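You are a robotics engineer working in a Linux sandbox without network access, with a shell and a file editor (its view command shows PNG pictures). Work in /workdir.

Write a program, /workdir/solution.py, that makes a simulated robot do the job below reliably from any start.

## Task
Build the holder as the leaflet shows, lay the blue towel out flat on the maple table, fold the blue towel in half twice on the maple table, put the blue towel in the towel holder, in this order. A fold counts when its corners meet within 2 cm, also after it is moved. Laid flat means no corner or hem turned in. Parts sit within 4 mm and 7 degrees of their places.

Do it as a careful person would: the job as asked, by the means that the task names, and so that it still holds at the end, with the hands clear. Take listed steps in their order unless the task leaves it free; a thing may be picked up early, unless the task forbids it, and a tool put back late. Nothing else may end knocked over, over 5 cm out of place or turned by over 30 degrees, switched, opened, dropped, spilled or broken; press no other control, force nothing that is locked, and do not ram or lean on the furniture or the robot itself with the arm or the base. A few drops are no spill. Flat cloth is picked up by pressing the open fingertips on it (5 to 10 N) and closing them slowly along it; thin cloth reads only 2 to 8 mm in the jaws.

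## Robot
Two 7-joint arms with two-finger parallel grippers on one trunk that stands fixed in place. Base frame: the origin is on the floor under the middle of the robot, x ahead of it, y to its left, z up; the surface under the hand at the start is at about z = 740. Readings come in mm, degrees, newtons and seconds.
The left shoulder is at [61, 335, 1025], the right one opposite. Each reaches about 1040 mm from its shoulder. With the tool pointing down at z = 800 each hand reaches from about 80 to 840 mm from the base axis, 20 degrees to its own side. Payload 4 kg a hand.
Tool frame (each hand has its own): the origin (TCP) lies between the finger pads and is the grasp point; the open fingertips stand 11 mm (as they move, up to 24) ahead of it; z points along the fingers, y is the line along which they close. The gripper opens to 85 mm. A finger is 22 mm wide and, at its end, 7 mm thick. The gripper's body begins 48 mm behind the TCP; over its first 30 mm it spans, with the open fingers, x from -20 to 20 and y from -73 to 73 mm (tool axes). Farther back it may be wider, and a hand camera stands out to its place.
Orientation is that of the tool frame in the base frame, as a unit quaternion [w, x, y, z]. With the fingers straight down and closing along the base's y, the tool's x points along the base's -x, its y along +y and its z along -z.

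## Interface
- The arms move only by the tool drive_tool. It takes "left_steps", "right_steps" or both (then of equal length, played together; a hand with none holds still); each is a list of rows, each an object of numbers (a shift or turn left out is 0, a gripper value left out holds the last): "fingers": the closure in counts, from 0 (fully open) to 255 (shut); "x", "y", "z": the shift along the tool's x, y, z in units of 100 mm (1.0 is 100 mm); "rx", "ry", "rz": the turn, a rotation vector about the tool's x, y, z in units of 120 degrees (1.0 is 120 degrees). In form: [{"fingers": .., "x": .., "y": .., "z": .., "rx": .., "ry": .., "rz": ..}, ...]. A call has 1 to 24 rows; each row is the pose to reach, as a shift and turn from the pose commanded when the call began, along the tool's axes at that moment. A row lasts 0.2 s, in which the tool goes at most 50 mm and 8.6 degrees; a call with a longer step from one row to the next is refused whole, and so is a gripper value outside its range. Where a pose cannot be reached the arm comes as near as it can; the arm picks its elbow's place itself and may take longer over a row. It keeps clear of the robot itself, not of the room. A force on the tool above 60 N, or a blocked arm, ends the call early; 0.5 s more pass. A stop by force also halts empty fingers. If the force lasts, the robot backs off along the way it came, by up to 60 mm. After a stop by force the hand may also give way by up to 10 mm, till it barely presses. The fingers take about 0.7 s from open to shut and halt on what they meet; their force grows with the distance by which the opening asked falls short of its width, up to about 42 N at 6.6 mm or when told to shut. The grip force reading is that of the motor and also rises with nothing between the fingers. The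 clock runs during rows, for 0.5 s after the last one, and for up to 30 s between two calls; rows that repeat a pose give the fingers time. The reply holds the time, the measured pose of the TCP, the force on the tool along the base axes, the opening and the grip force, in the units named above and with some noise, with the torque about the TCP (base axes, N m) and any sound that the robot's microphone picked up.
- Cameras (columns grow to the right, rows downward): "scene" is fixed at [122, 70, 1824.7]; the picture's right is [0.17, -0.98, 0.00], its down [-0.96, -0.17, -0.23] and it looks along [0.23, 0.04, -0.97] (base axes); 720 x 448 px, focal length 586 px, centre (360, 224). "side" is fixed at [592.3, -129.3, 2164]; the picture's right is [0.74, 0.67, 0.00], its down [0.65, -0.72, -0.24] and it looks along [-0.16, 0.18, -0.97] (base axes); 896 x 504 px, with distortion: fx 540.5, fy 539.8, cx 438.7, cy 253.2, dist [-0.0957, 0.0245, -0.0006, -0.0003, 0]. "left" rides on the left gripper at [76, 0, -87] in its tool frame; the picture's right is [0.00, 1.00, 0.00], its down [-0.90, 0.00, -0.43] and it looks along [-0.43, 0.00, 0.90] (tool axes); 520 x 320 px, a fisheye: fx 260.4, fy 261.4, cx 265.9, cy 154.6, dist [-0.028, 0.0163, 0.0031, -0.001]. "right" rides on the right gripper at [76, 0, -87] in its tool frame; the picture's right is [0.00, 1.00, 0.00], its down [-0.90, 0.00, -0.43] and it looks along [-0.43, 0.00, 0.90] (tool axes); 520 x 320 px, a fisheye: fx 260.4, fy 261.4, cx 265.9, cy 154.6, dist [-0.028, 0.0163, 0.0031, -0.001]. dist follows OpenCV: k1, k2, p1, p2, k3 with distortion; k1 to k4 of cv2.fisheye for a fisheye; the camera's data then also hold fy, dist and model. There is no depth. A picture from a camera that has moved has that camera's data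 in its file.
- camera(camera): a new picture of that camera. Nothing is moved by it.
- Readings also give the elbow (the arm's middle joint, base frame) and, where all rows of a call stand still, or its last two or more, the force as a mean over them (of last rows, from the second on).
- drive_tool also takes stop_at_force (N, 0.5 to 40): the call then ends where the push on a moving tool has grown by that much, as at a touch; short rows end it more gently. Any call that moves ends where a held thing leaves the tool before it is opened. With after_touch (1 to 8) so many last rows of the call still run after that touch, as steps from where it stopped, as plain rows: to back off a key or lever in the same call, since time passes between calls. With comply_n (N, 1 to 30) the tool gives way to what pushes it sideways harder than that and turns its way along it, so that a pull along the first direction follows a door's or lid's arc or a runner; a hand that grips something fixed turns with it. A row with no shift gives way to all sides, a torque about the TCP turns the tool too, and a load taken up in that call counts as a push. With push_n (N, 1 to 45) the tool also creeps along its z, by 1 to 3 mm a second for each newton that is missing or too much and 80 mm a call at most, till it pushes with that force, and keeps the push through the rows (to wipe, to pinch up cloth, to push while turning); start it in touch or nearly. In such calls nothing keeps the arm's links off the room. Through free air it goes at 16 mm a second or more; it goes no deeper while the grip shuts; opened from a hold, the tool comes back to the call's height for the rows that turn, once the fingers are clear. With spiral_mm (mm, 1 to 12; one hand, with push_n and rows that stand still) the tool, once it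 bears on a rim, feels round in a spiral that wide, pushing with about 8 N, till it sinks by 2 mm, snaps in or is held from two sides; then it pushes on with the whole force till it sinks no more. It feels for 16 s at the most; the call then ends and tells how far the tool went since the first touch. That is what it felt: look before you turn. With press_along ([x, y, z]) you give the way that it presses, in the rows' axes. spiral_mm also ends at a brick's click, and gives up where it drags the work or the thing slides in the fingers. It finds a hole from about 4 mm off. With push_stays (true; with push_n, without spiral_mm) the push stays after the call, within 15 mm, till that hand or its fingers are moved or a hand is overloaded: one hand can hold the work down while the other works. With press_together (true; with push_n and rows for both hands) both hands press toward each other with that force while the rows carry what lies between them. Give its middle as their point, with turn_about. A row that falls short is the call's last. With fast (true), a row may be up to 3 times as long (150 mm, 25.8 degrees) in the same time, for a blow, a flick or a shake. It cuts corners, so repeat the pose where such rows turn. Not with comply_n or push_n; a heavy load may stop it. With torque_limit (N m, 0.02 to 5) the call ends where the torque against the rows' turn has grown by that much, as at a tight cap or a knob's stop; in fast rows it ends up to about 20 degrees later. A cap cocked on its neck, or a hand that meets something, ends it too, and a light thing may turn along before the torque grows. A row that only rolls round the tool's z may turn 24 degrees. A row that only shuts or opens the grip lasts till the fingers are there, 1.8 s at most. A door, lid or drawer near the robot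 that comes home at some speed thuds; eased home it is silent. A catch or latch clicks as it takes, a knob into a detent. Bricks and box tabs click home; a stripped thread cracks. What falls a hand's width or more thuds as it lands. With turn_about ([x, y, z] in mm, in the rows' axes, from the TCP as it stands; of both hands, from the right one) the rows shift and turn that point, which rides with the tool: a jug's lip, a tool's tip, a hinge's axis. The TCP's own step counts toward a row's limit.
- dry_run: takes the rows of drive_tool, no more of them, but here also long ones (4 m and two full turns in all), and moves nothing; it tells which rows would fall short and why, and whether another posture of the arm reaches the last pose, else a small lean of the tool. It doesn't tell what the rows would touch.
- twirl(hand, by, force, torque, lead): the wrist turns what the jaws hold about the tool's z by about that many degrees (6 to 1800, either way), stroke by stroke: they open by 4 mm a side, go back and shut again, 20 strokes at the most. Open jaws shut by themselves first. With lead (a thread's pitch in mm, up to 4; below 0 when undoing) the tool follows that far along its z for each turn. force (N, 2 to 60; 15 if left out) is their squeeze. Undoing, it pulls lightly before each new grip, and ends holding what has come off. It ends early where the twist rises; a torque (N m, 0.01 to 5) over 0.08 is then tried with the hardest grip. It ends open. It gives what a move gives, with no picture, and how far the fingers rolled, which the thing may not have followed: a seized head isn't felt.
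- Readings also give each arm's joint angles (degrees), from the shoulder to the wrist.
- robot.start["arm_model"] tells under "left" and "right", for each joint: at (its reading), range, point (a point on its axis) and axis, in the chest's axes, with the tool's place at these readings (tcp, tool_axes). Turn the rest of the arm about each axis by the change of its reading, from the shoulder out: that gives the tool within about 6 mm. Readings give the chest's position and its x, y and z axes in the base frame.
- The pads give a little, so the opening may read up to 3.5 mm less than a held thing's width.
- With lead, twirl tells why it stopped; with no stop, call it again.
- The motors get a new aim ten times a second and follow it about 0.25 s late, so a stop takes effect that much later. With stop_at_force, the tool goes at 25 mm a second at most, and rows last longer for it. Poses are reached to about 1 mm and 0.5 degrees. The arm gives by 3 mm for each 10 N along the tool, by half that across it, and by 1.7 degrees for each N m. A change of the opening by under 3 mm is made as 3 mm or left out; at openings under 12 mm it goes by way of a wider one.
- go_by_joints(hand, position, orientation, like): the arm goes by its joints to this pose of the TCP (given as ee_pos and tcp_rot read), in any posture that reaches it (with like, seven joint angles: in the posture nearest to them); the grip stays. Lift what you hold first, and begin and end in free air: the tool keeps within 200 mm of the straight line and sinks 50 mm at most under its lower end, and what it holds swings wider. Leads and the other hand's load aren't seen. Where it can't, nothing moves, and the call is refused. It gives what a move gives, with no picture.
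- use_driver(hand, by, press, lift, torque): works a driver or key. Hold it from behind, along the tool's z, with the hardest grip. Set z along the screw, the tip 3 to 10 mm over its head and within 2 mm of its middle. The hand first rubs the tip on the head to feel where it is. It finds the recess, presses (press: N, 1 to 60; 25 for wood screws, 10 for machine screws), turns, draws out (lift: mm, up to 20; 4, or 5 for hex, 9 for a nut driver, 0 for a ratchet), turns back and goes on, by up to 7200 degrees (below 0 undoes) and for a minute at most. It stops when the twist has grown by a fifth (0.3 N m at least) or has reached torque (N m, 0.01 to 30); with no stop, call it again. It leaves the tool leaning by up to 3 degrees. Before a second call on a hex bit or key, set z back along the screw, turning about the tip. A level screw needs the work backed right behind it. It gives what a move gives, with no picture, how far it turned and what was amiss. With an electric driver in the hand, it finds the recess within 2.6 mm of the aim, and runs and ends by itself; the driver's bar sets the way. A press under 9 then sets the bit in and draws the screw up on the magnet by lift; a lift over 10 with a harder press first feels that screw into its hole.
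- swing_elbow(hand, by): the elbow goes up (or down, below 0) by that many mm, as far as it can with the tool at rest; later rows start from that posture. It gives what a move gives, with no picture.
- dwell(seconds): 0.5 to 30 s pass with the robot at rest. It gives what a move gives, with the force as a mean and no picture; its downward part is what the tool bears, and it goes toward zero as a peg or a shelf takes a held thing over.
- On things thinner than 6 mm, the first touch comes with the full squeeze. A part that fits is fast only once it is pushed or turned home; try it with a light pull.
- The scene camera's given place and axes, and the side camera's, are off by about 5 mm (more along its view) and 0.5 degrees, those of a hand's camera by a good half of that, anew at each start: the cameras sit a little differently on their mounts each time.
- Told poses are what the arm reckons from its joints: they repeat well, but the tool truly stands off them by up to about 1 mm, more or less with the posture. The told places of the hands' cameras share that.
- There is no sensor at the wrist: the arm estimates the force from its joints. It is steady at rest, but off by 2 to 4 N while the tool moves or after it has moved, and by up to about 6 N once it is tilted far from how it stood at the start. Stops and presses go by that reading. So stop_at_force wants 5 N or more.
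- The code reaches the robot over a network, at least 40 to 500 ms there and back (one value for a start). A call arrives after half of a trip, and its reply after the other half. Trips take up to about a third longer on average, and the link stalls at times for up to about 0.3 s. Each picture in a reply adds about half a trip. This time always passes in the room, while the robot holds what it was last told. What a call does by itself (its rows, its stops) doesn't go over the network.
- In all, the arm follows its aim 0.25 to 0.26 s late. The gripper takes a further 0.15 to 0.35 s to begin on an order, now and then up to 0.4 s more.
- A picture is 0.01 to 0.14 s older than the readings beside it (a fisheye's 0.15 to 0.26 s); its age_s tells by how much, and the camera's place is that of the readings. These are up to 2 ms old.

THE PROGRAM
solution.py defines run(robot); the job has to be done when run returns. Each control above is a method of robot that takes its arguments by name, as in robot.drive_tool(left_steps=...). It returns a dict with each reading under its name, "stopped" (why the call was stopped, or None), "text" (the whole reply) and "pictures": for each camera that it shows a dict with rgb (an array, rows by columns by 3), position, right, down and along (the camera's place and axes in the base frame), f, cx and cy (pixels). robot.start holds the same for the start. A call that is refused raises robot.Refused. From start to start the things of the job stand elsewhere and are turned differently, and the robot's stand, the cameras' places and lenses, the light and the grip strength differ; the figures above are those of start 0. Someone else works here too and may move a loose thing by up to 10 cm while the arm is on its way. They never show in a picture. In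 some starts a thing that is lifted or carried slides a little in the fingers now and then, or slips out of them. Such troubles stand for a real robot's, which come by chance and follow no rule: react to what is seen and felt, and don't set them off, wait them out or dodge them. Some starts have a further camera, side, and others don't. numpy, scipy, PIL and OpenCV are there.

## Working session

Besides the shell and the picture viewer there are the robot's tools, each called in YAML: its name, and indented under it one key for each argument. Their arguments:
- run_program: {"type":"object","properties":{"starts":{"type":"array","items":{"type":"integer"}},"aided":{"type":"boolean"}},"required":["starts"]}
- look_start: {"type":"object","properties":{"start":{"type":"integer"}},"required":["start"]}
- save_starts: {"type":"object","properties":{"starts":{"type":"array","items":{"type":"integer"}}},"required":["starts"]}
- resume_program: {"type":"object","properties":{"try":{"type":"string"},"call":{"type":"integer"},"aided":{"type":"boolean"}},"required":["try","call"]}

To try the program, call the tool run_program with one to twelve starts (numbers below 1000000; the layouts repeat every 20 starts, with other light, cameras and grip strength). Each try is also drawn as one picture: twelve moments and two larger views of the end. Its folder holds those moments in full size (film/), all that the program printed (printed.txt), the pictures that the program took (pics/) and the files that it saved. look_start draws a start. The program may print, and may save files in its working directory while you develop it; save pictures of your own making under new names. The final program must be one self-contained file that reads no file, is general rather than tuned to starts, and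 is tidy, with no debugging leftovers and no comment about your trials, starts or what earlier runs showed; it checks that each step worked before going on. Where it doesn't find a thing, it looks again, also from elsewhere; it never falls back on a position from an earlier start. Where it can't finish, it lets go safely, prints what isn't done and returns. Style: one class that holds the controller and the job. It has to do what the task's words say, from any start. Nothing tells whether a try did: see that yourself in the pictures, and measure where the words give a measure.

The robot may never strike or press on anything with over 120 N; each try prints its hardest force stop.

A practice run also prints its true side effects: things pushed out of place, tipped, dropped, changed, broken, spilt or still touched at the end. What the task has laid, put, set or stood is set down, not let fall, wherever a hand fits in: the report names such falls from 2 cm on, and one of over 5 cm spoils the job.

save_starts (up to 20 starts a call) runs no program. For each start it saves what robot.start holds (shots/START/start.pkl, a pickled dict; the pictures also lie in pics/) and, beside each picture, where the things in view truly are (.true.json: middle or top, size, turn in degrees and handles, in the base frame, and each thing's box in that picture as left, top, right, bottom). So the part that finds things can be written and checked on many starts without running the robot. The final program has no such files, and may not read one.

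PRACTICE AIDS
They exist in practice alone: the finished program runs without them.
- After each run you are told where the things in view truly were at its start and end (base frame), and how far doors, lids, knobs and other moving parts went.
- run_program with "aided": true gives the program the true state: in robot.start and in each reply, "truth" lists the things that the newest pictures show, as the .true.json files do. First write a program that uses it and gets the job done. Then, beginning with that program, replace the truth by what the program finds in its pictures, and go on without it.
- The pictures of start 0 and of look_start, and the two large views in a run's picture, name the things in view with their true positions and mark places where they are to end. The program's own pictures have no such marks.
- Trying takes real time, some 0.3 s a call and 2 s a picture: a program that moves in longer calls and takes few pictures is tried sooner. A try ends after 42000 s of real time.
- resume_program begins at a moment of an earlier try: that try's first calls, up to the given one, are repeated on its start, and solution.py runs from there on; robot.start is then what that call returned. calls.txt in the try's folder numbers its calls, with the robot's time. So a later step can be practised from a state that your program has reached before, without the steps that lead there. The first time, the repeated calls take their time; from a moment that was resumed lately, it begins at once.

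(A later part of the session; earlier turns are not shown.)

View /workdir/v/m0.png

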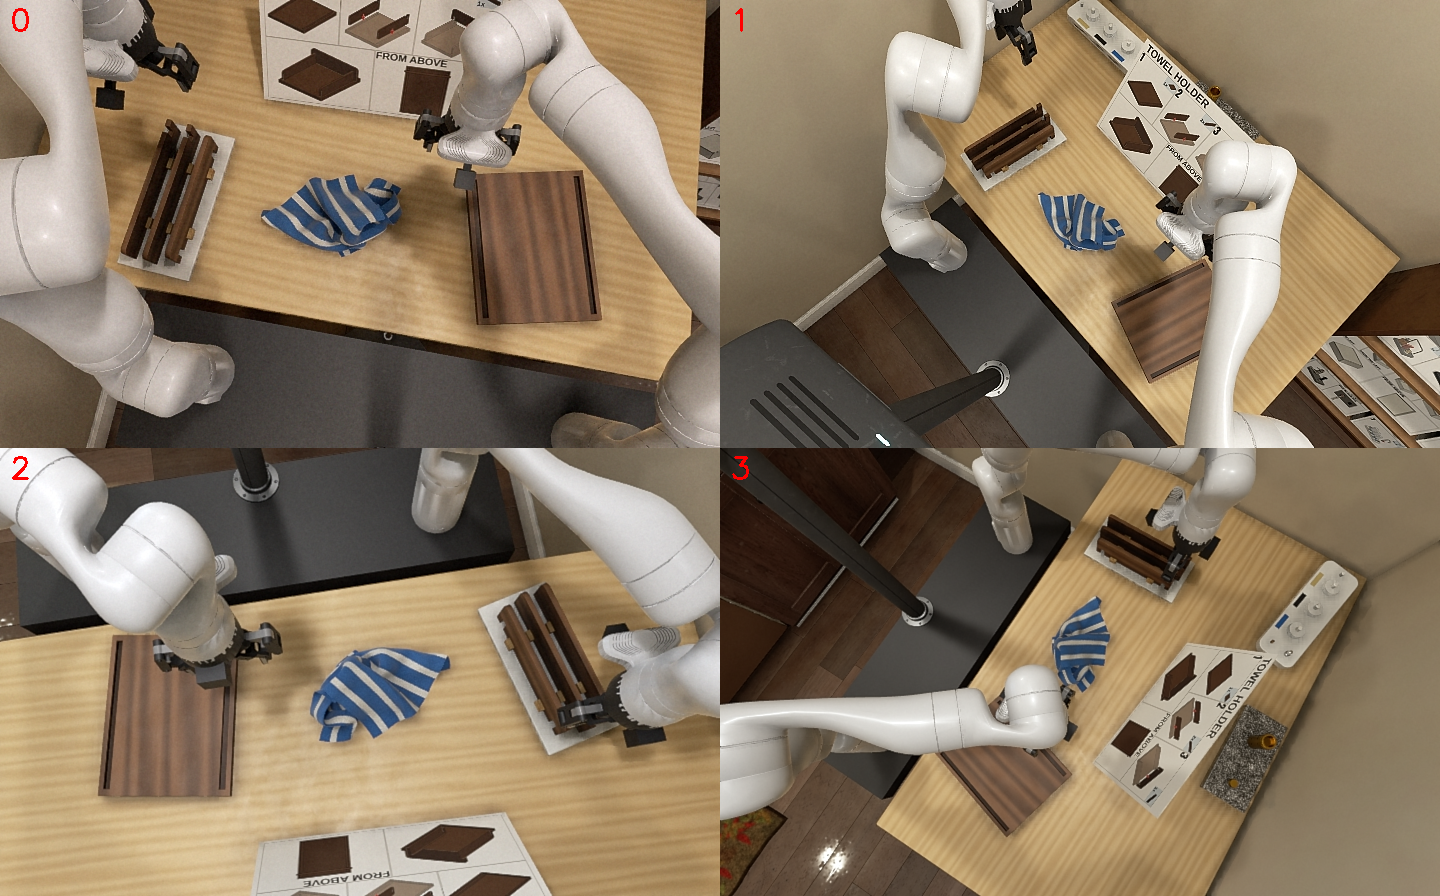

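View /workdir/v/m4.png

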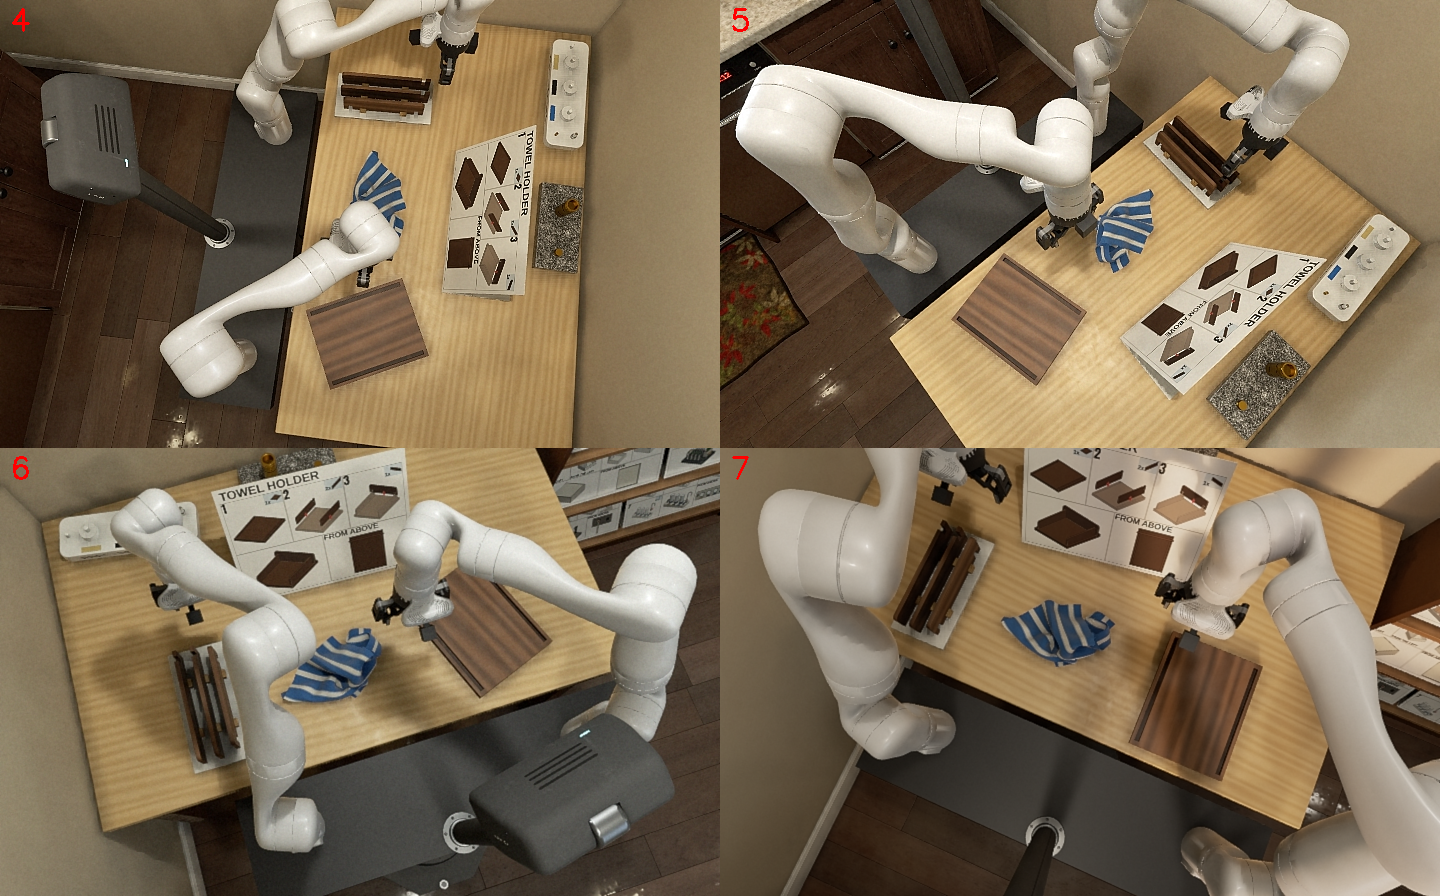

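View /workdir/v/m8.png

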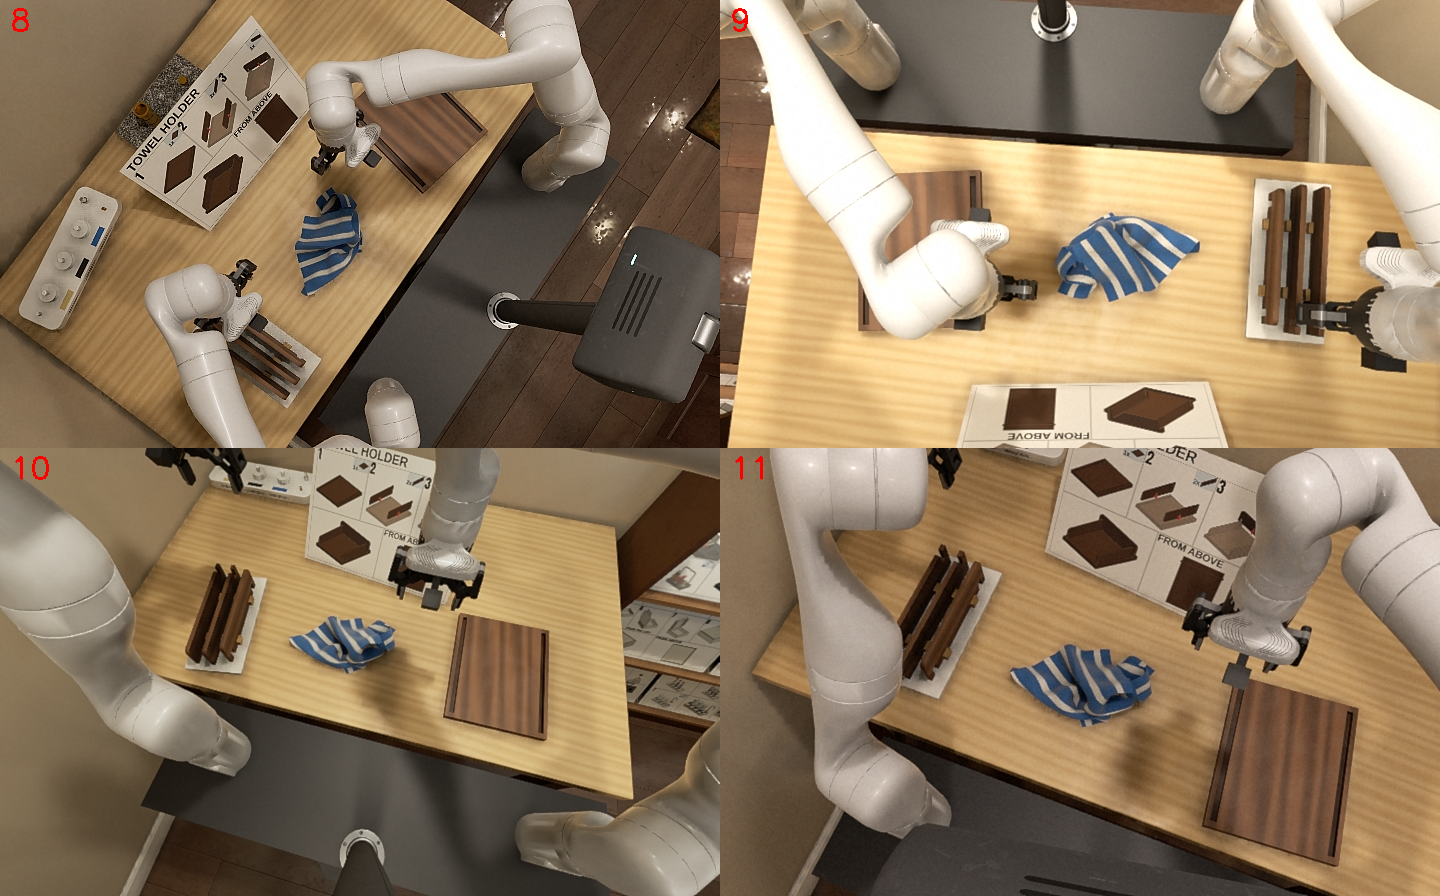

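View /workdir/v/m12.png

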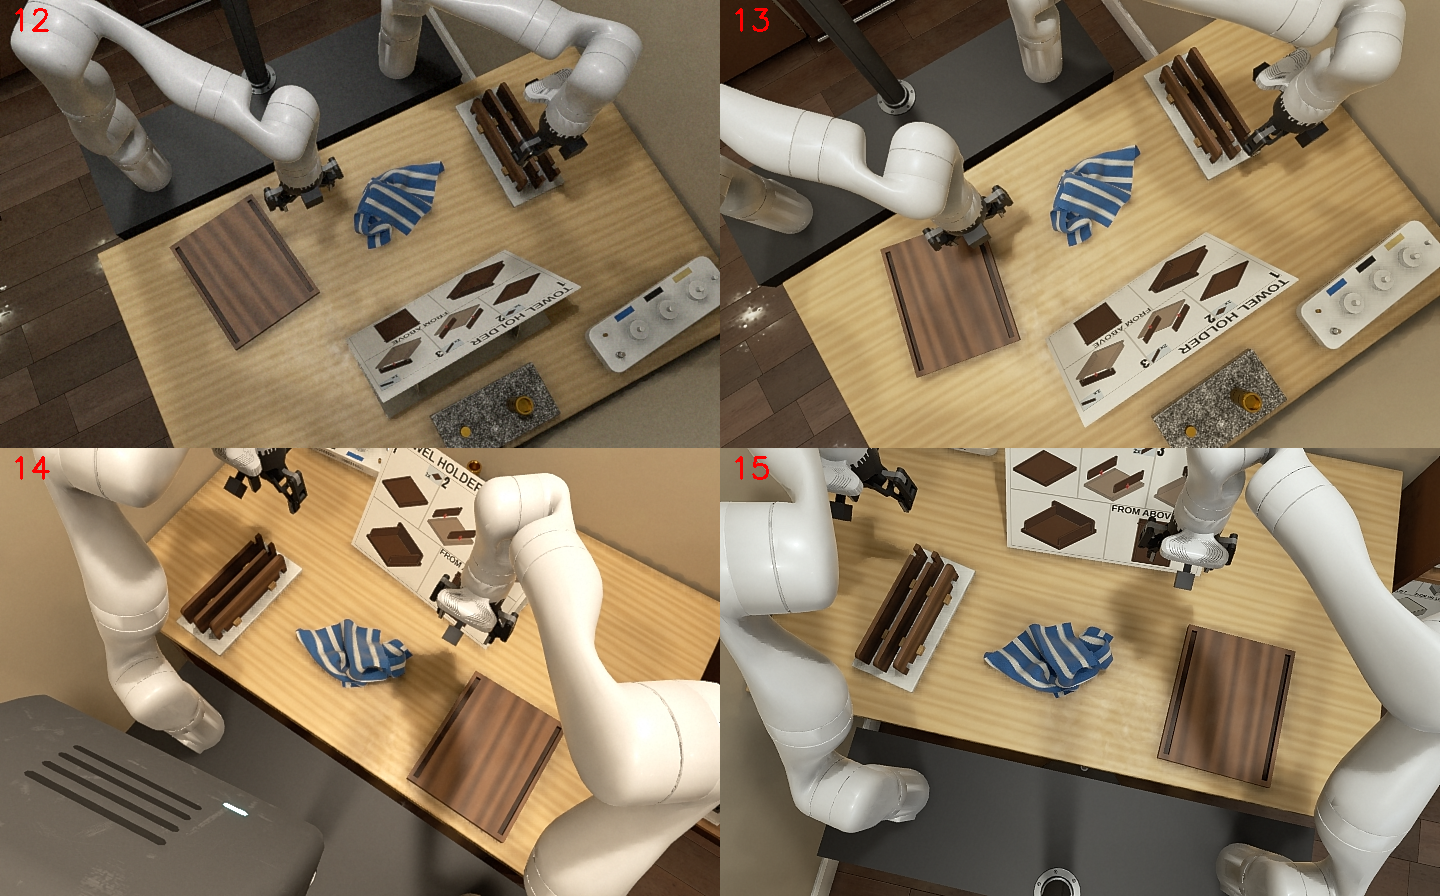

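View /workdir/v/m16.png

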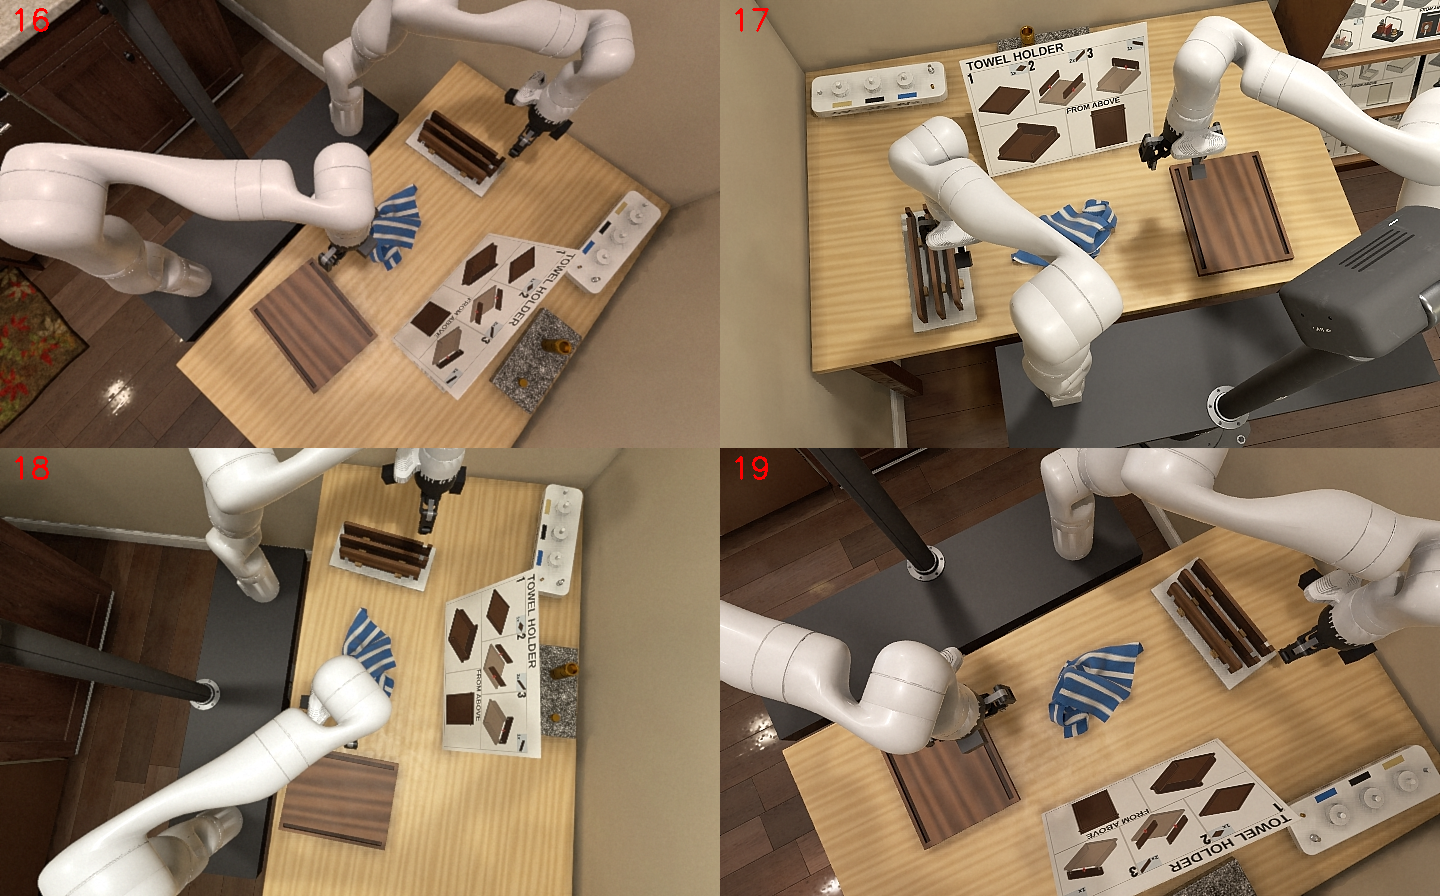

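```bash
cd /workdir; python3 -c "
import json,glob,pickle
for s in range(20):
    seen={}
    for f in sorted(glob.glob(f'shots/{s}/pics/*.true.json')):
        for t in json.load(open(f))['things']:
            seen[(t['name'],str(t.get('centre',t.get('top'))))]=t
    d=pickle.load(open(f'shots/{s}/start.pkl','rb'))
    print('==',s,d['left_ee_pos'],d['right_ee_pos'],d['chest position'], d['arm_model']['left']['point'][0])
    for k,t in sorted(seen.items()):
        if t['name']=='blue towel': print('  ',t['name'],t['centre'],t['top_z'],t['lies_open'])
        else: print('  ',t['name'],t.get('centre',t.get('top')),t['size'],t['yaw'])
" | sed 's/\.0//g'
```

```text
== 0 [460.1, 426.1, 1058.8] [458.9, -26.4, 988] [-0, 0, 1024.8] [60, 330, -128.4]
   blue towel [382, 136, 761] 811 0.27
   cross slat [357, 422, 786] [10, 236, 68] -94
   maple table [585, 120, 740] [1260, 780] -90
   side slat [360, 461, 782] [10, 260, 60] -94
   side slat [363, 501, 782] [10, 260, 60] -94
   slat board [360, 461, 754] [140, 290, 28] -94
   towel holder [370, -214, 759] [180, 240] -78
   towel holder [388, -211, 749] [224, 284, 19] -78
   towel holder leaflet [696, 138, 873] [420, 193, 265] -88
== 1 [487.3, 492.8, 1077.3] [455.3, -63.6, 1080.8] [-0, -0.1, 1024.6] [60, 330, -128.4]
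   blue towel [382, 136, 761] 811 0.27
   cross slat [392, 422, 786] [10, 236, 68] -97
   maple table [585, 120, 740] [1260, 780] -90
   side slat [397, 461, 782] [10, 260, 60] -97
   side slat [402, 501, 782] [10, 260, 60] -97
   slat board [397, 461, 754] [140, 290, 28] -97
   towel holder [384, -208, 759] [180, 240] -108
   towel holder [401, -213, 749] [224, 284, 19] -108
   towel holder leaflet [716, 137, 873] [420, 193, 265] -93
== 2 [514.5, 443.2, 991.4] [374.1, -40.9, 1050.9] [0.1, -0, 1024.9] [60, 330, -128.4]
   blue towel [382, 136, 761] 811 0.27
   cross slat [402, 430, 786] [10, 236, 68] -76
   maple table [585, 120, 740] [1260, 780] -90
   side slat [383, 508, 782] [10, 260, 60] -76
   side slat [392, 469, 782] [10, 260, 60] -76
   slat board [392, 469, 754] [140, 290, 28] -76
   towel holder [353, -201, 759] [180, 240] -99
   towel holder [371, -204, 749] [224, 284, 19] -99
   towel holder leaflet [717, 127, 873] [420, 193, 265] -93
== 3 [501.5, 376.1, 996.8] [454.7, -69.8, 1004.9] [-0, -0.2, 1024.9] [60, 330, -128.4]
   blue towel [382, 136, 761] 811 0.27
   cross slat [396, 422, 786] [10, 236, 68] -90
   maple table [585, 120, 740] [1260, 780] -90
   side slat [395, 462, 782] [10, 260, 60] -90
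   side slat [395, 502, 782] [10, 260, 60] -90
   slat board [395, 462, 754] [140, 290, 28] -90
   towel holder [364, -216, 759] [180, 240] -105
   towel holder [382, -221, 749] [224, 284, 19] -105
   towel holder leaflet [701, 96, 873] [420, 193, 265] -98
== 4 [503.5, 433.1, 1064.9] [372.4, -51, 1075.8] [0.1, -0.1, 1025] [60, 330, -128.4]
   blue towel [382, 136, 761] 811 0.27
   cross slat [369, 427, 786] [10, 236, 68] -88
   maple table [585, 120, 740] [1260, 780] -90
   side slat [366, 507, 782] [10, 260, 60] -88
   side slat [367, 467, 782] [10, 260, 60] -88
   slat board [367, 467, 754] [140, 290, 28] -88
   towel holder [383, -234, 759] [180, 240] -64
   towel holder [399, -226, 749] [224, 284, 19] -64
   towel holder leaflet [693, 120, 873] [420, 193, 265] -90
== 5 [493, 388.1, 1018.9] [375.7, -23.3, 1088.9] [0, -0, 1024.8] [60, 330, -128.4]
   blue towel [382, 136, 761] 811 0.27
   cross slat [364, 421, 786] [10, 236, 68] -93
   maple table [585, 120, 740] [1260, 780] -90
   side slat [367, 461, 782] [10, 260, 60] -93
   side slat [369, 501, 782] [10, 260, 60] -93
   slat board [367, 461, 754] [140, 290, 28] -93
   towel holder [358, -227, 759] [180, 240] -77
   towel holder [375, -223, 749] [224, 284, 19] -77
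   towel holder leaflet [703, 141, 873] [420, 193, 265] -93
== 6 [541, 389.4, 993.1] [376.1, -0.2, 1019.6] [0.1, -0.2, 1024.9] [60, 330, -128.4]
   blue towel [382, 136, 761] 811 0.27
   cross slat [390, 421, 786] [10, 236, 68] -91
   filter base [879, 543, 772] [340, 110, 64] -99
   maple table [585, 120, 740] [1260, 780] -90
   side slat [390, 461, 782] [10, 260, 60] -91
   side slat [391, 501, 782] [10, 260, 60] -91
   slat board [390, 461, 754] [140, 290, 28] -91
   towel holder [371, -205, 759] [180, 240] -70
   towel holder [388, -199, 749] [224, 284, 19] -70
   towel holder leaflet [695, 98, 873] [420, 193, 265] -93
== 7 [525.7, 380.3, 1005.3] [453.3, -78.2, 1029.1] [0.1, -0.1, 1024.7] [60, 330, -128.4]
   blue towel [382, 136, 761] 811 0.27
   cross slat [380, 425, 786] [10, 236, 68] -90
   maple table [585, 120, 740] [1260, 780] -90
   side slat [380, 465, 782] [10, 260, 60] -90
   side slat [380, 505, 782] [10, 260, 60] -90
   slat board [380, 465, 754] [140, 290, 28] -90
   towel holder [335, -201, 759] [180, 240] -89
   towel holder [353, -201, 749] [224, 284, 19] -89
   towel holder leaflet [684, 145, 873] [420, 193, 265] -81
== 8 [446.2, 310.9, 1034.5] [457, -49.9, 989.5] [0, 0, 1025] [60, 330, -128.4]
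   blue towel [382, 86, 761] 811 0.27
   cross slat [380, 375, 786] [10, 236, 68] -90
   maple table [585, 70, 740] [1260, 780] -90
   side slat [380, 415, 782] [10, 260, 60] -90
   side slat [380, 455, 782] [10, 260, 60] -90
   slat board [380, 415, 754] [140, 290, 28] -90
   towel holder [366, -253, 759] [180, 240] -101
   towel holder [383, -256, 749] [224, 284, 19] -101
   towel holder leaflet [722, 41, 873] [420, 193, 265] -93
== 9 [462.2, 424.4, 1075.1] [458.8, -40, 998.1] [-0, 0.1, 1024.8] [60, 330, -128.4]
   blue towel [382, 136, 761] 811 0.27
   cross slat [370, 420, 786] [10, 236, 68] -91
   maple table [585, 120, 740] [1260, 780] -90
   side slat [371, 460, 782] [10, 260, 60] -91
   side slat [372, 500, 782] [10, 260, 60] -91
   slat board [371, 460, 754] [140, 290, 28] -91
   towel holder [383, -209, 759] [180, 240] -84
   towel holder [400, -207, 749] [224, 284, 19] -84
   towel holder leaflet [711, 125, 873] [420, 193, 265] -85
== 10 [470.1, 417.2, 1072.5] [375.3, -4.5, 998.3] [0.1, -0.1, 1024.9] [60, 330, -128.4]
   blue towel [382, 136, 761] 811 0.27
   cross slat [375, 430, 786] [10, 236, 68] -81
   maple table [585, 120, 740] [1260, 780] -90
   side slat [363, 509, 782] [10, 260, 60] -81
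   side slat [369, 470, 782] [10, 260, 60] -81
   slat board [369, 470, 754] [140, 290, 28] -81
   towel holder [383, -219, 759] [180, 240] -89
   towel holder [401, -218, 749] [224, 284, 19] -89
   towel holder leaflet [690, 129, 873] [420, 193, 265] -98
== 11 [499.7, 471.9, 1061.5] [373.1, -49.5, 1067.2] [-0, 0, 1024.6] [60, 330, -128.4]
   blue towel [382, 136, 761] 811 0.27
   cross slat [405, 429, 786] [10, 236, 68] -90
   maple table [585, 120, 740] [1260, 780] -90
   side slat [405, 469, 782] [10, 260, 60] -90
   side slat [405, 509, 782] [10, 260, 60] -90
   slat board [405, 469, 754] [140, 290, 28] -90
   towel holder [343, -220, 759] [180, 240] -86
   towel holder [361, -219, 749] [224, 284, 19] -86
   towel holder leaflet [697, 118, 873] [420, 193, 265] -98
== 12 [503.5, 384.8, 1062.7] [373.5, -45, 1032.8] [-0, -0.1, 1024.7] [60, 330, -128.4]
   blue towel [382, 136, 761] 811 0.27
   cross slat [380, 428, 786] [10, 236, 68] -91
   maple table [585, 120, 740] [1260, 780] -90
   side slat [380, 468, 782] [10, 260, 60] -91
   side slat [381, 508, 782] [10, 260, 60] -91
   slat board [380, 468, 754] [140, 290, 28] -91
   towel holder [358, -232, 759] [180, 240] -81
   towel holder [376, -229, 749] [224, 284, 19] -81
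   towel holder leaflet [707, 120, 873] [420, 193, 265] -88
== 13 [521.9, 541.9, 982] [376.1, 16.9, 988.9] [-0.1, 0.1, 1024.8] [60, 330, -128.4]
   blue towel [382, 236, 761] 811 0.27
   cross slat [361, 529, 786] [10, 236, 68] -94
   filter base [879, 643, 772] [340, 110, 64] -87
   maple table [585, 220, 740] [1260, 780] -90
   side slat [364, 569, 782] [10, 260, 60] -94
   side slat [367, 609, 782] [10, 260, 60] -94
   slat board [364, 569, 754] [140, 290, 28] -94
   towel holder [389, -120, 759] [180, 240] -103
   towel holder [407, -124, 749] [224, 284, 19] -103
   towel holder leaflet [692, 206, 873] [420, 193, 265] -90
== 14 [480.6, 402.3, 1010.7] [458.9, -34.7, 989.8] [-0, 0.2, 1024.9] [60, 330, -128.4]
   blue towel [382, 136, 761] 811 0.27
   cross slat [356, 426, 786] [10, 236, 68] -94
   maple table [585, 120, 740] [1260, 780] -90
   side slat [359, 466, 782] [10, 260, 60] -94
   side slat [362, 506, 782] [10, 260, 60] -94
   slat board [359, 466, 754] [140, 290, 28] -94
   towel holder [337, -202, 759] [180, 240] -91
   towel holder [355, -202, 749] [224, 284, 19] -91
   towel holder leaflet [688, 108, 873] [420, 193, 265] -99
== 15 [535.4, 433.3, 992.7] [536.8, -84, 992.6] [0, 0, 1024.7] [60, 330, -128.4]
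   blue towel [382, 86, 761] 811 0.27
   cross slat [401, 372, 786] [10, 236, 68] -102
   filter base [868, 510, 772] [340, 110, 64] -90
   maple table [585, 70, 740] [1260, 780] -90
   side slat [409, 411, 782] [10, 260, 60] -102
   side slat [417, 450, 782] [10, 260, 60] -102
   slat board [409, 411, 754] [140, 290, 28] -102
   towel holder [349, -256, 759] [180, 240] -93
   towel holder [367, -257, 749] [224, 284, 19] -93
   towel holder leaflet [714, 57, 873] [420, 193, 265] -87
== 16 [513.9, 464.4, 994.1] [376.1, -13.3, 1076.2] [-0, -0, 1024.8] [60, 330, -128.4]
   blue towel [382, 136, 761] 811 0.27
   cross slat [385, 426, 786] [10, 236, 68] -89
   maple table [585, 120, 740] [1260, 780] -90
   side slat [383, 506, 782] [10, 260, 60] -89
   side slat [384, 466, 782] [10, 260, 60] -89
   slat board [384, 466, 754] [140, 290, 28] -89
   towel holder [375, -194, 759] [180, 240] -99
   towel holder [393, -196, 749] [224, 284, 19] -99
   towel holder leaflet [693, 110, 873] [420, 193, 265] -94
== 17 [299.8, 453.4, 1050.5] [373.2, 48, 1068.1] [-0, -0.1, 1024.8] [60, 330, -128.4]
   blue towel [382, 236, 761] 811 0.27
   cross slat [373, 527, 786] [10, 236, 68] -89
   maple table [585, 220, 740] [1260, 780] -90
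   side slat [372, 567, 782] [10, 260, 60] -89
   side slat [372, 607, 782] [10, 260, 60] -89
   slat board [372, 567, 754] [140, 290, 28] -89
   towel holder [357, -128, 759] [180, 240] -90
   towel holder [375, -128, 749] [224, 284, 19] -90
   towel holder leaflet [686, 215, 873] [420, 193, 265] -86
== 18 [471.6, 412.6, 1088.6] [375.4, -15.9, 1042.2] [0, 0, 1024.8] [60, 330, -128.4]
   blue towel [382, 136, 761] 811 0.27
   cross slat [389, 423, 786] [10, 236, 68] -100
   maple table [585, 120, 740] [1260, 780] -90
   side slat [396, 462, 782] [10, 260, 60] -100
   side slat [403, 502, 782] [10, 260, 60] -100
   slat board [396, 462, 754] [140, 290, 28] -100
   towel holder [336, -226, 759] [180, 240] -94
   towel holder [354, -227, 749] [224, 284, 19] -94
   towel holder leaflet [701, 141, 873] [420, 193, 265] -87
== 19 [521.6, 541.3, 1023.2] [376.2, -9.2, 1057.3] [-0.1, -0, 1024.8] [60, 330, -128.4]
   blue towel [382, 186, 761] 811 0.27
   cross slat [391, 480, 786] [10, 236, 68] -82
   filter base [872, 596, 772] [340, 110, 64] -94
   maple table [585, 170, 740] [1260, 780] -90
   side slat [380, 559, 782] [10, 260, 60] -82
   side slat [385, 520, 782] [10, 260, 60] -82
   slat board [385, 520, 754] [140, 290, 28] -82
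   towel holder [368, -158, 759] [180, 240] -91
   towel holder [386, -159, 749] [224, 284, 19] -91
   towel holder leaflet [693, 176, 873] [420, 193, 265] -95
```

```bash
cd /workdir; cat > lib0.py <<'E'
import pickle, json, glob, cv2, numpy as np
def load(s): return pickle.load(open(f'/workdir/shots/{s}/start.pkl','rb'))
def proj(c,P):
    P=np.asarray(P,float); d=P-np.asarray(c['position'])
    x=d@np.asarray(c['right']); y=d@np.asarray(c['down']); z=d@np.asarray(c['along'])
    m=c.get('model'); fx=c['f']; fy=c.get('fy',fx)
    if m=='fisheye':
        r=np.hypot(x,y)+1e-9; th=np.arctan2(r,z); k=c['dist']; t2=th*th
        td=th*(1+t2*(k[0]+t2*(k[1]+t2*(k[2]+t2*k[3])))); a=x/r*td; b=y/r*td
    else:
        a=x/z; b=y/z
        if m:
            k1,k2,p1,p2,k3=c['dist']; r2=a*a+b*b; g=1+r2*(k1+r2*(k2+r2*k3))
            a,b=a*g+2*p1*a*b+p2*(r2+2*a*a), b*g+p1*(r2+2*b*b)+2*p2*a*b
    return np.stack([fx*a+c['cx'],fy*b+c['cy']],-1)
def plane(c,o,u,v,w,h,res=1.0):
    U,V=np.meshgrid(np.arange(0,w,res),np.arange(0,h,res))
    P=np.asarray(o,float)+U[...,None]*np.asarray(u,float)+V[...,None]*np.asarray(v,float)
    p=proj(c,P).astype(np.float32)
    return cv2.remap(np.ascontiguousarray(c['rgb'][:,:,::-1]),p[...,0],p[...,1],cv2.INTER_CUBIC)
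E
python3 -c "
from lib0 import *
ims=[]
for s,cam,box in [(17,'scene',(230,10,440,185)),(6,'scene',(200,0,410,175)),(11,'scene',(320,0,560,175)),(0,'scene',(255,0,465,175))]:
    im=load(s)['pictures'][cam]['rgb'][:,:,::-1]
    ims.append(cv2.resize(im[box[1]:box[3],box[0]:box[2]],(840,700),interpolation=cv2.INTER_CUBIC))
cv2.imwrite('v/a.png',np.vstack([np.hstack(ims[:2]),np.hstack(ims[2:])]))
ims=[]
for s,cam,box in [(0,'scene',(90,110,270,290)),(2,'scene',(460,125,640,305)),(11,'scene',(130,80,310,260)),(9,'scene',(480,170,660,350)),(15,'scene',(110,80,290,260)),(14,'scene',(150,60,330,240))]:
    im=load(s)['pictures'][cam]['rgb'][:,:,::-1]
    im=(255*(im/255.)**0.7).astype(np.uint8)
    ims.append(cv2.resize(im[box[1]:box[3],box[0]:box[2]],(600,600),interpolation=cv2.INTER_CUBIC))
cv2.imwrite('v/b.png',np.vstack([np.hstack(ims[:3]),np.hstack(ims[3:])]))
"
```

```text
(no output)
```

View /workdir/v/a.png

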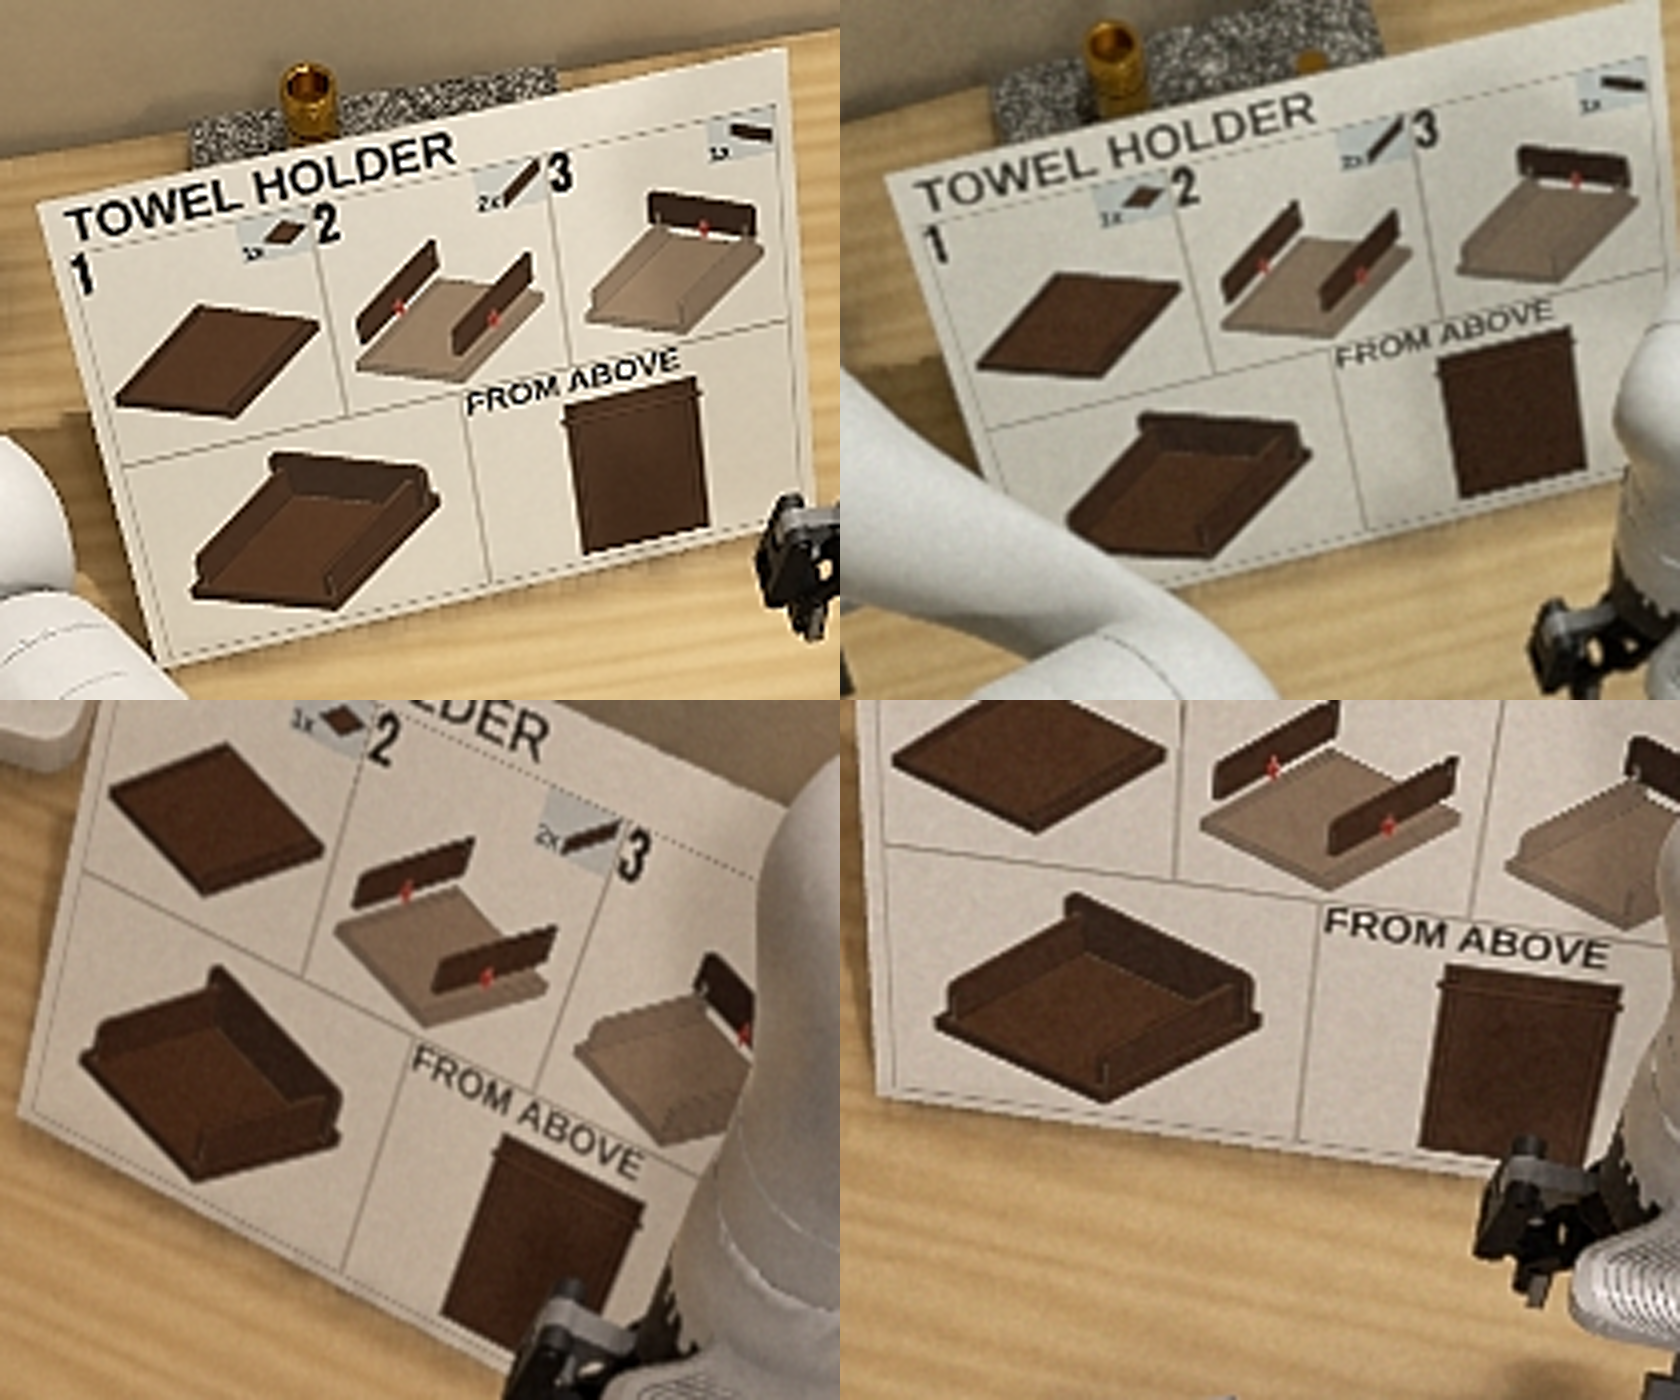

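View /workdir/v/b.png

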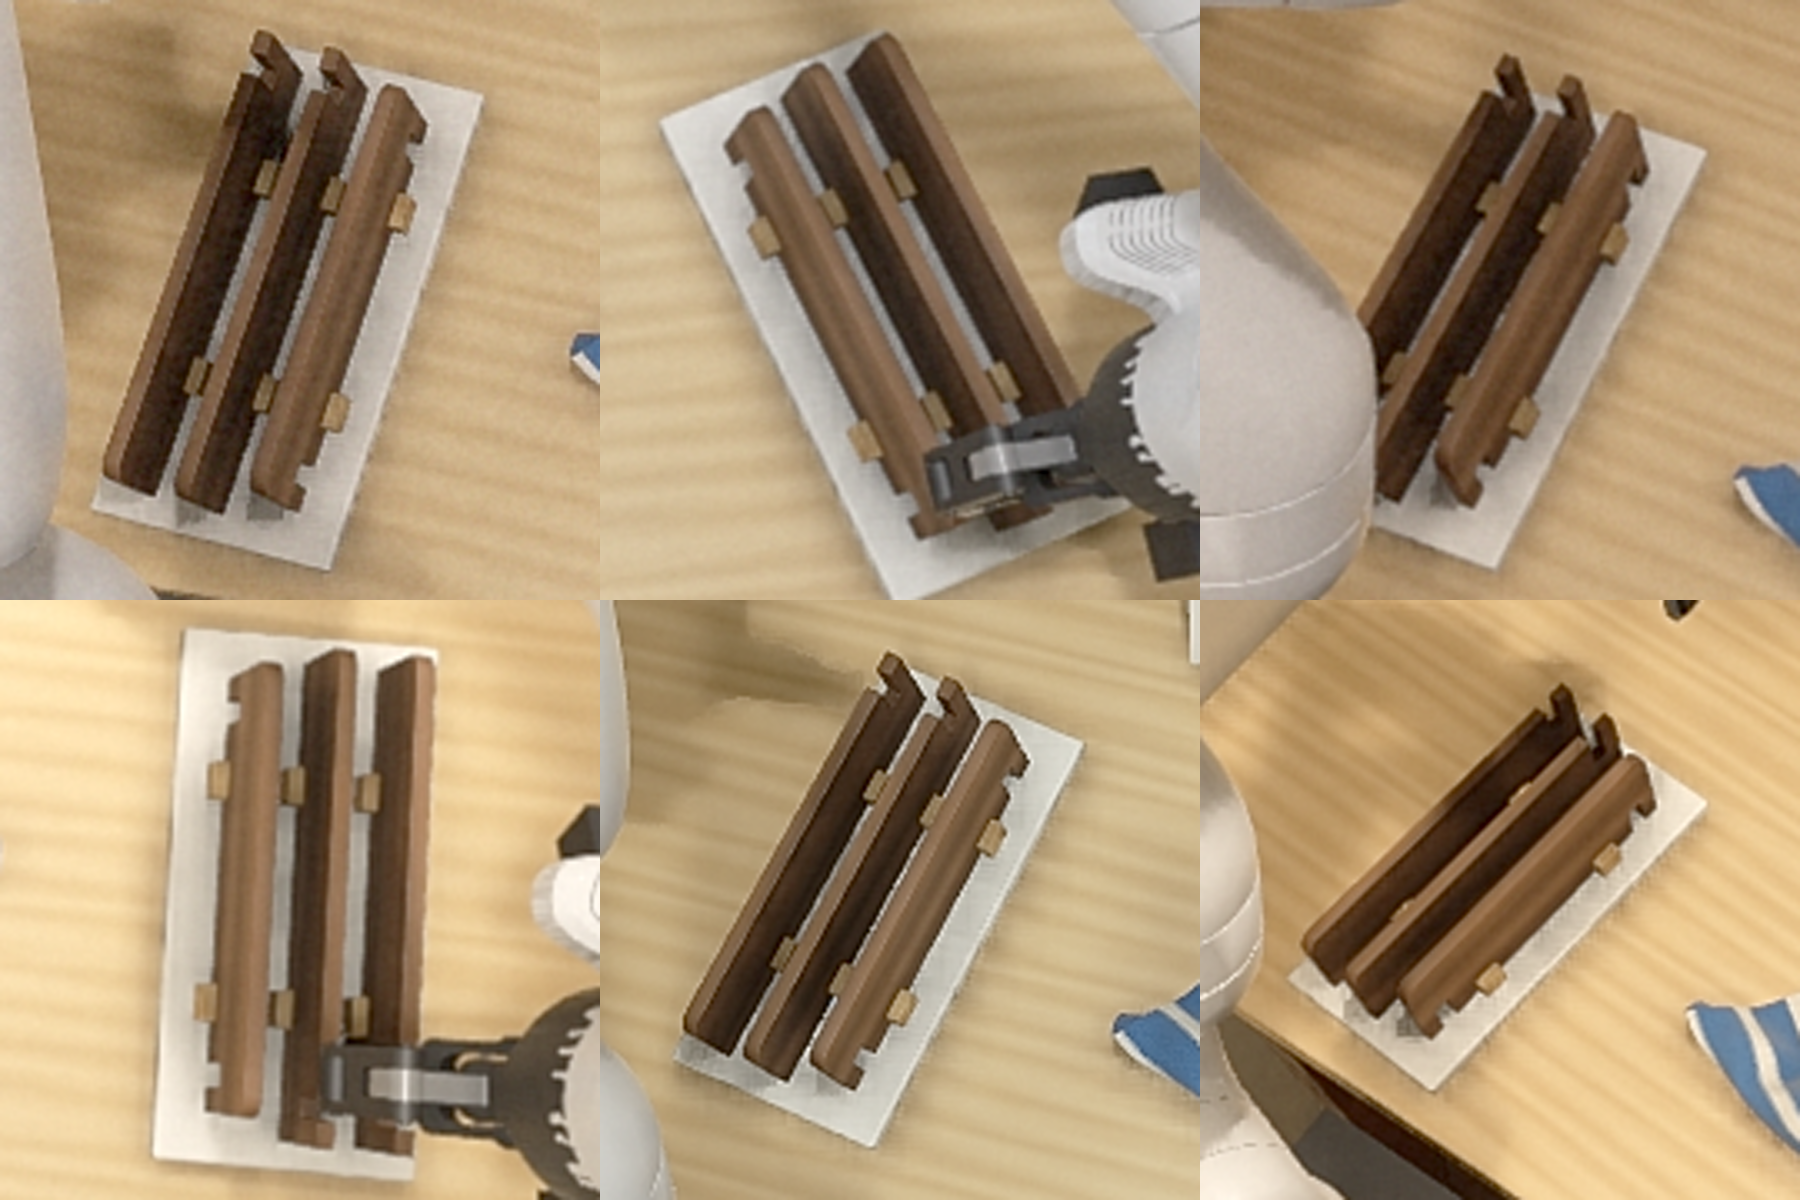

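```bash
cd /workdir; cat > base.py <<'E'
import numpy as np, cv2, time, pickle
from scipy.spatial.transform import Rotation as Rot

def down(yaw=0.0, pitch=0.0, roll=0.0):
    """fingers down; yaw about base z; pitch>0 points the fingers forward (along -tool x)"""
    return (Rot.from_euler('z', yaw, degrees=True) * Rot.from_euler('x', roll, degrees=True) * Rot.from_euler('y', 180 - pitch, degrees=True)).as_matrix()

class Base:
    def __init__(s, robot):
        s.robot = robot; s.r = robot.start; s.n = 0; s.log = []
    def pos(s, h): return np.array(s.r[h + '_ee_pos'], float)
    def rot(s, h):
        w, x, y, z = s.r[h + '_tcp_rot']; return Rot.from_quat([x, y, z, w]).as_matrix()
    def force(s, h): return np.array(s.r[h + '_contact_force'], float)
    def width(s, h): return s.r[h + '_grip_width']
    def row(s, h, p, R, f=None):
        R0 = s.rot(h); d = R0.T @ (np.asarray(p, float) - s.pos(h)) / 100
        v = Rot.from_matrix(R0.T @ R).as_rotvec(degrees=True) / 120
        r = dict(zip(('x', 'y', 'z', 'rx', 'ry', 'rz'), map(float, (*d, *v))))
        if f is not None: r['fingers'] = float(f)
        return r
    def drive(s, **k):
        s.r = s.robot.drive_tool(**k); return s.r
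    def move(s, step=45.0, turn=8.0, hold=0, **k):
        goals = {h: k.pop(h) for h in ('left', 'right') if h in k}
        while True:
            n = 1
            G = {}
            for h, g in goals.items():
                p = s.pos(h) if g[0] is None else np.asarray(g[0], float)
                R = s.rot(h) if len(g) < 2 or g[1] is None else g[1]
                goals[h] = (p, R, g[2] if len(g) > 2 else None)
                v = Rot.from_matrix(s.rot(h).T @ R).as_rotvec(degrees=True)
                n = max(n, int(np.ceil(np.linalg.norm(p - s.pos(h)) / step)), int(np.ceil(np.linalg.norm(v) / turn)))
                G[h] = v
            m = min(n, 24 - hold)
            rows = {}
            for h, (p, R, f) in goals.items():
                rr = [s.row(h, s.pos(h) + (p - s.pos(h)) * i / n, s.rot(h) @ Rot.from_rotvec(G[h] * i / n, degrees=True).as_matrix(), f) for i in range(1, m + 1)]
                if m == n: rr += [rr[-1]] * hold
                rows[h + '_steps'] = rr
            s.drive(**rows, **k)
            if m == n or s.r['stopped']: return s.r
    def snap(s, cam, tag=''):
        r = s.robot.camera(camera=cam); c = dict(r['pictures'][cam]); s.n += 1
        c['reading'] = {k: v for k, v in s.r.items() if k not in ('pictures', 'text', 'arm_model')}
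        if 'truth' in r: c['truth'] = r['truth']
        pickle.dump(c, open(f'p{s.n:03d}_{cam}_{tag}.pkl', 'wb'))
        return c
    def say(s, tag, hs=('left', 'right')):
        print(tag, 't', s.r['clock'], 'stop', s.r['stopped'], *[f"{h[0]}: {s.r[h+'_ee_pos']} F{s.r[h+'_contact_force']} w{s.r[h+'_grip_width']} ff{s.r[h+'_finger_force']}" for h in hs], flush=True)
E
cat > e1.py <<'E'
def run(robot):
    b = Base(robot)
    t=time.time()
    r = b.move(left=([330,461,950],down(-4)), right=([400,-211,950],down(12)))
    print(time.time()-t, r['text'], list(r), list(r.get('pictures',{})))
    t=time.time()
    r=robot.camera(camera='left'); print(time.time()-t, r['text'], list(r))
    b.snap('left'); b.snap('right'); b.snap('scene'); b.snap('side')
    b.move(left=([400,461,880],down(-4,-25)), right=([400,-211,880],down(12,-25))); b.say('a')
    b.snap('left'); b.snap('right')
    b.move(left=([480,461,860],down(-4,-25)), right=([480,-110,800],down(12,-25))); b.say('a')
    b.snap('left'); b.snap('right')
    b.move(left=([360,400,900],down(-4)), right=([300,-140,800],down(12,-25))); b.say('a')
    b.snap('right')
    b.move(left=([360,350,880],down(86,20)), right=([400,-211,950],down(12))); b.say('a')
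    b.snap('left')
    b.move(left=([450,370,850],down(86,20))); b.say('a')
    b.snap('left')
    b.move(left=([380,140,900],down(0,-20))); b.say('a')
    b.snap('left')
    b.move(left=([450,140,1000],down(0,30))); b.say('a')
    b.snap('left')
    print(b.r['text'])
E
cat base.py e1.py > solution.py
```

```text
(no output)
```

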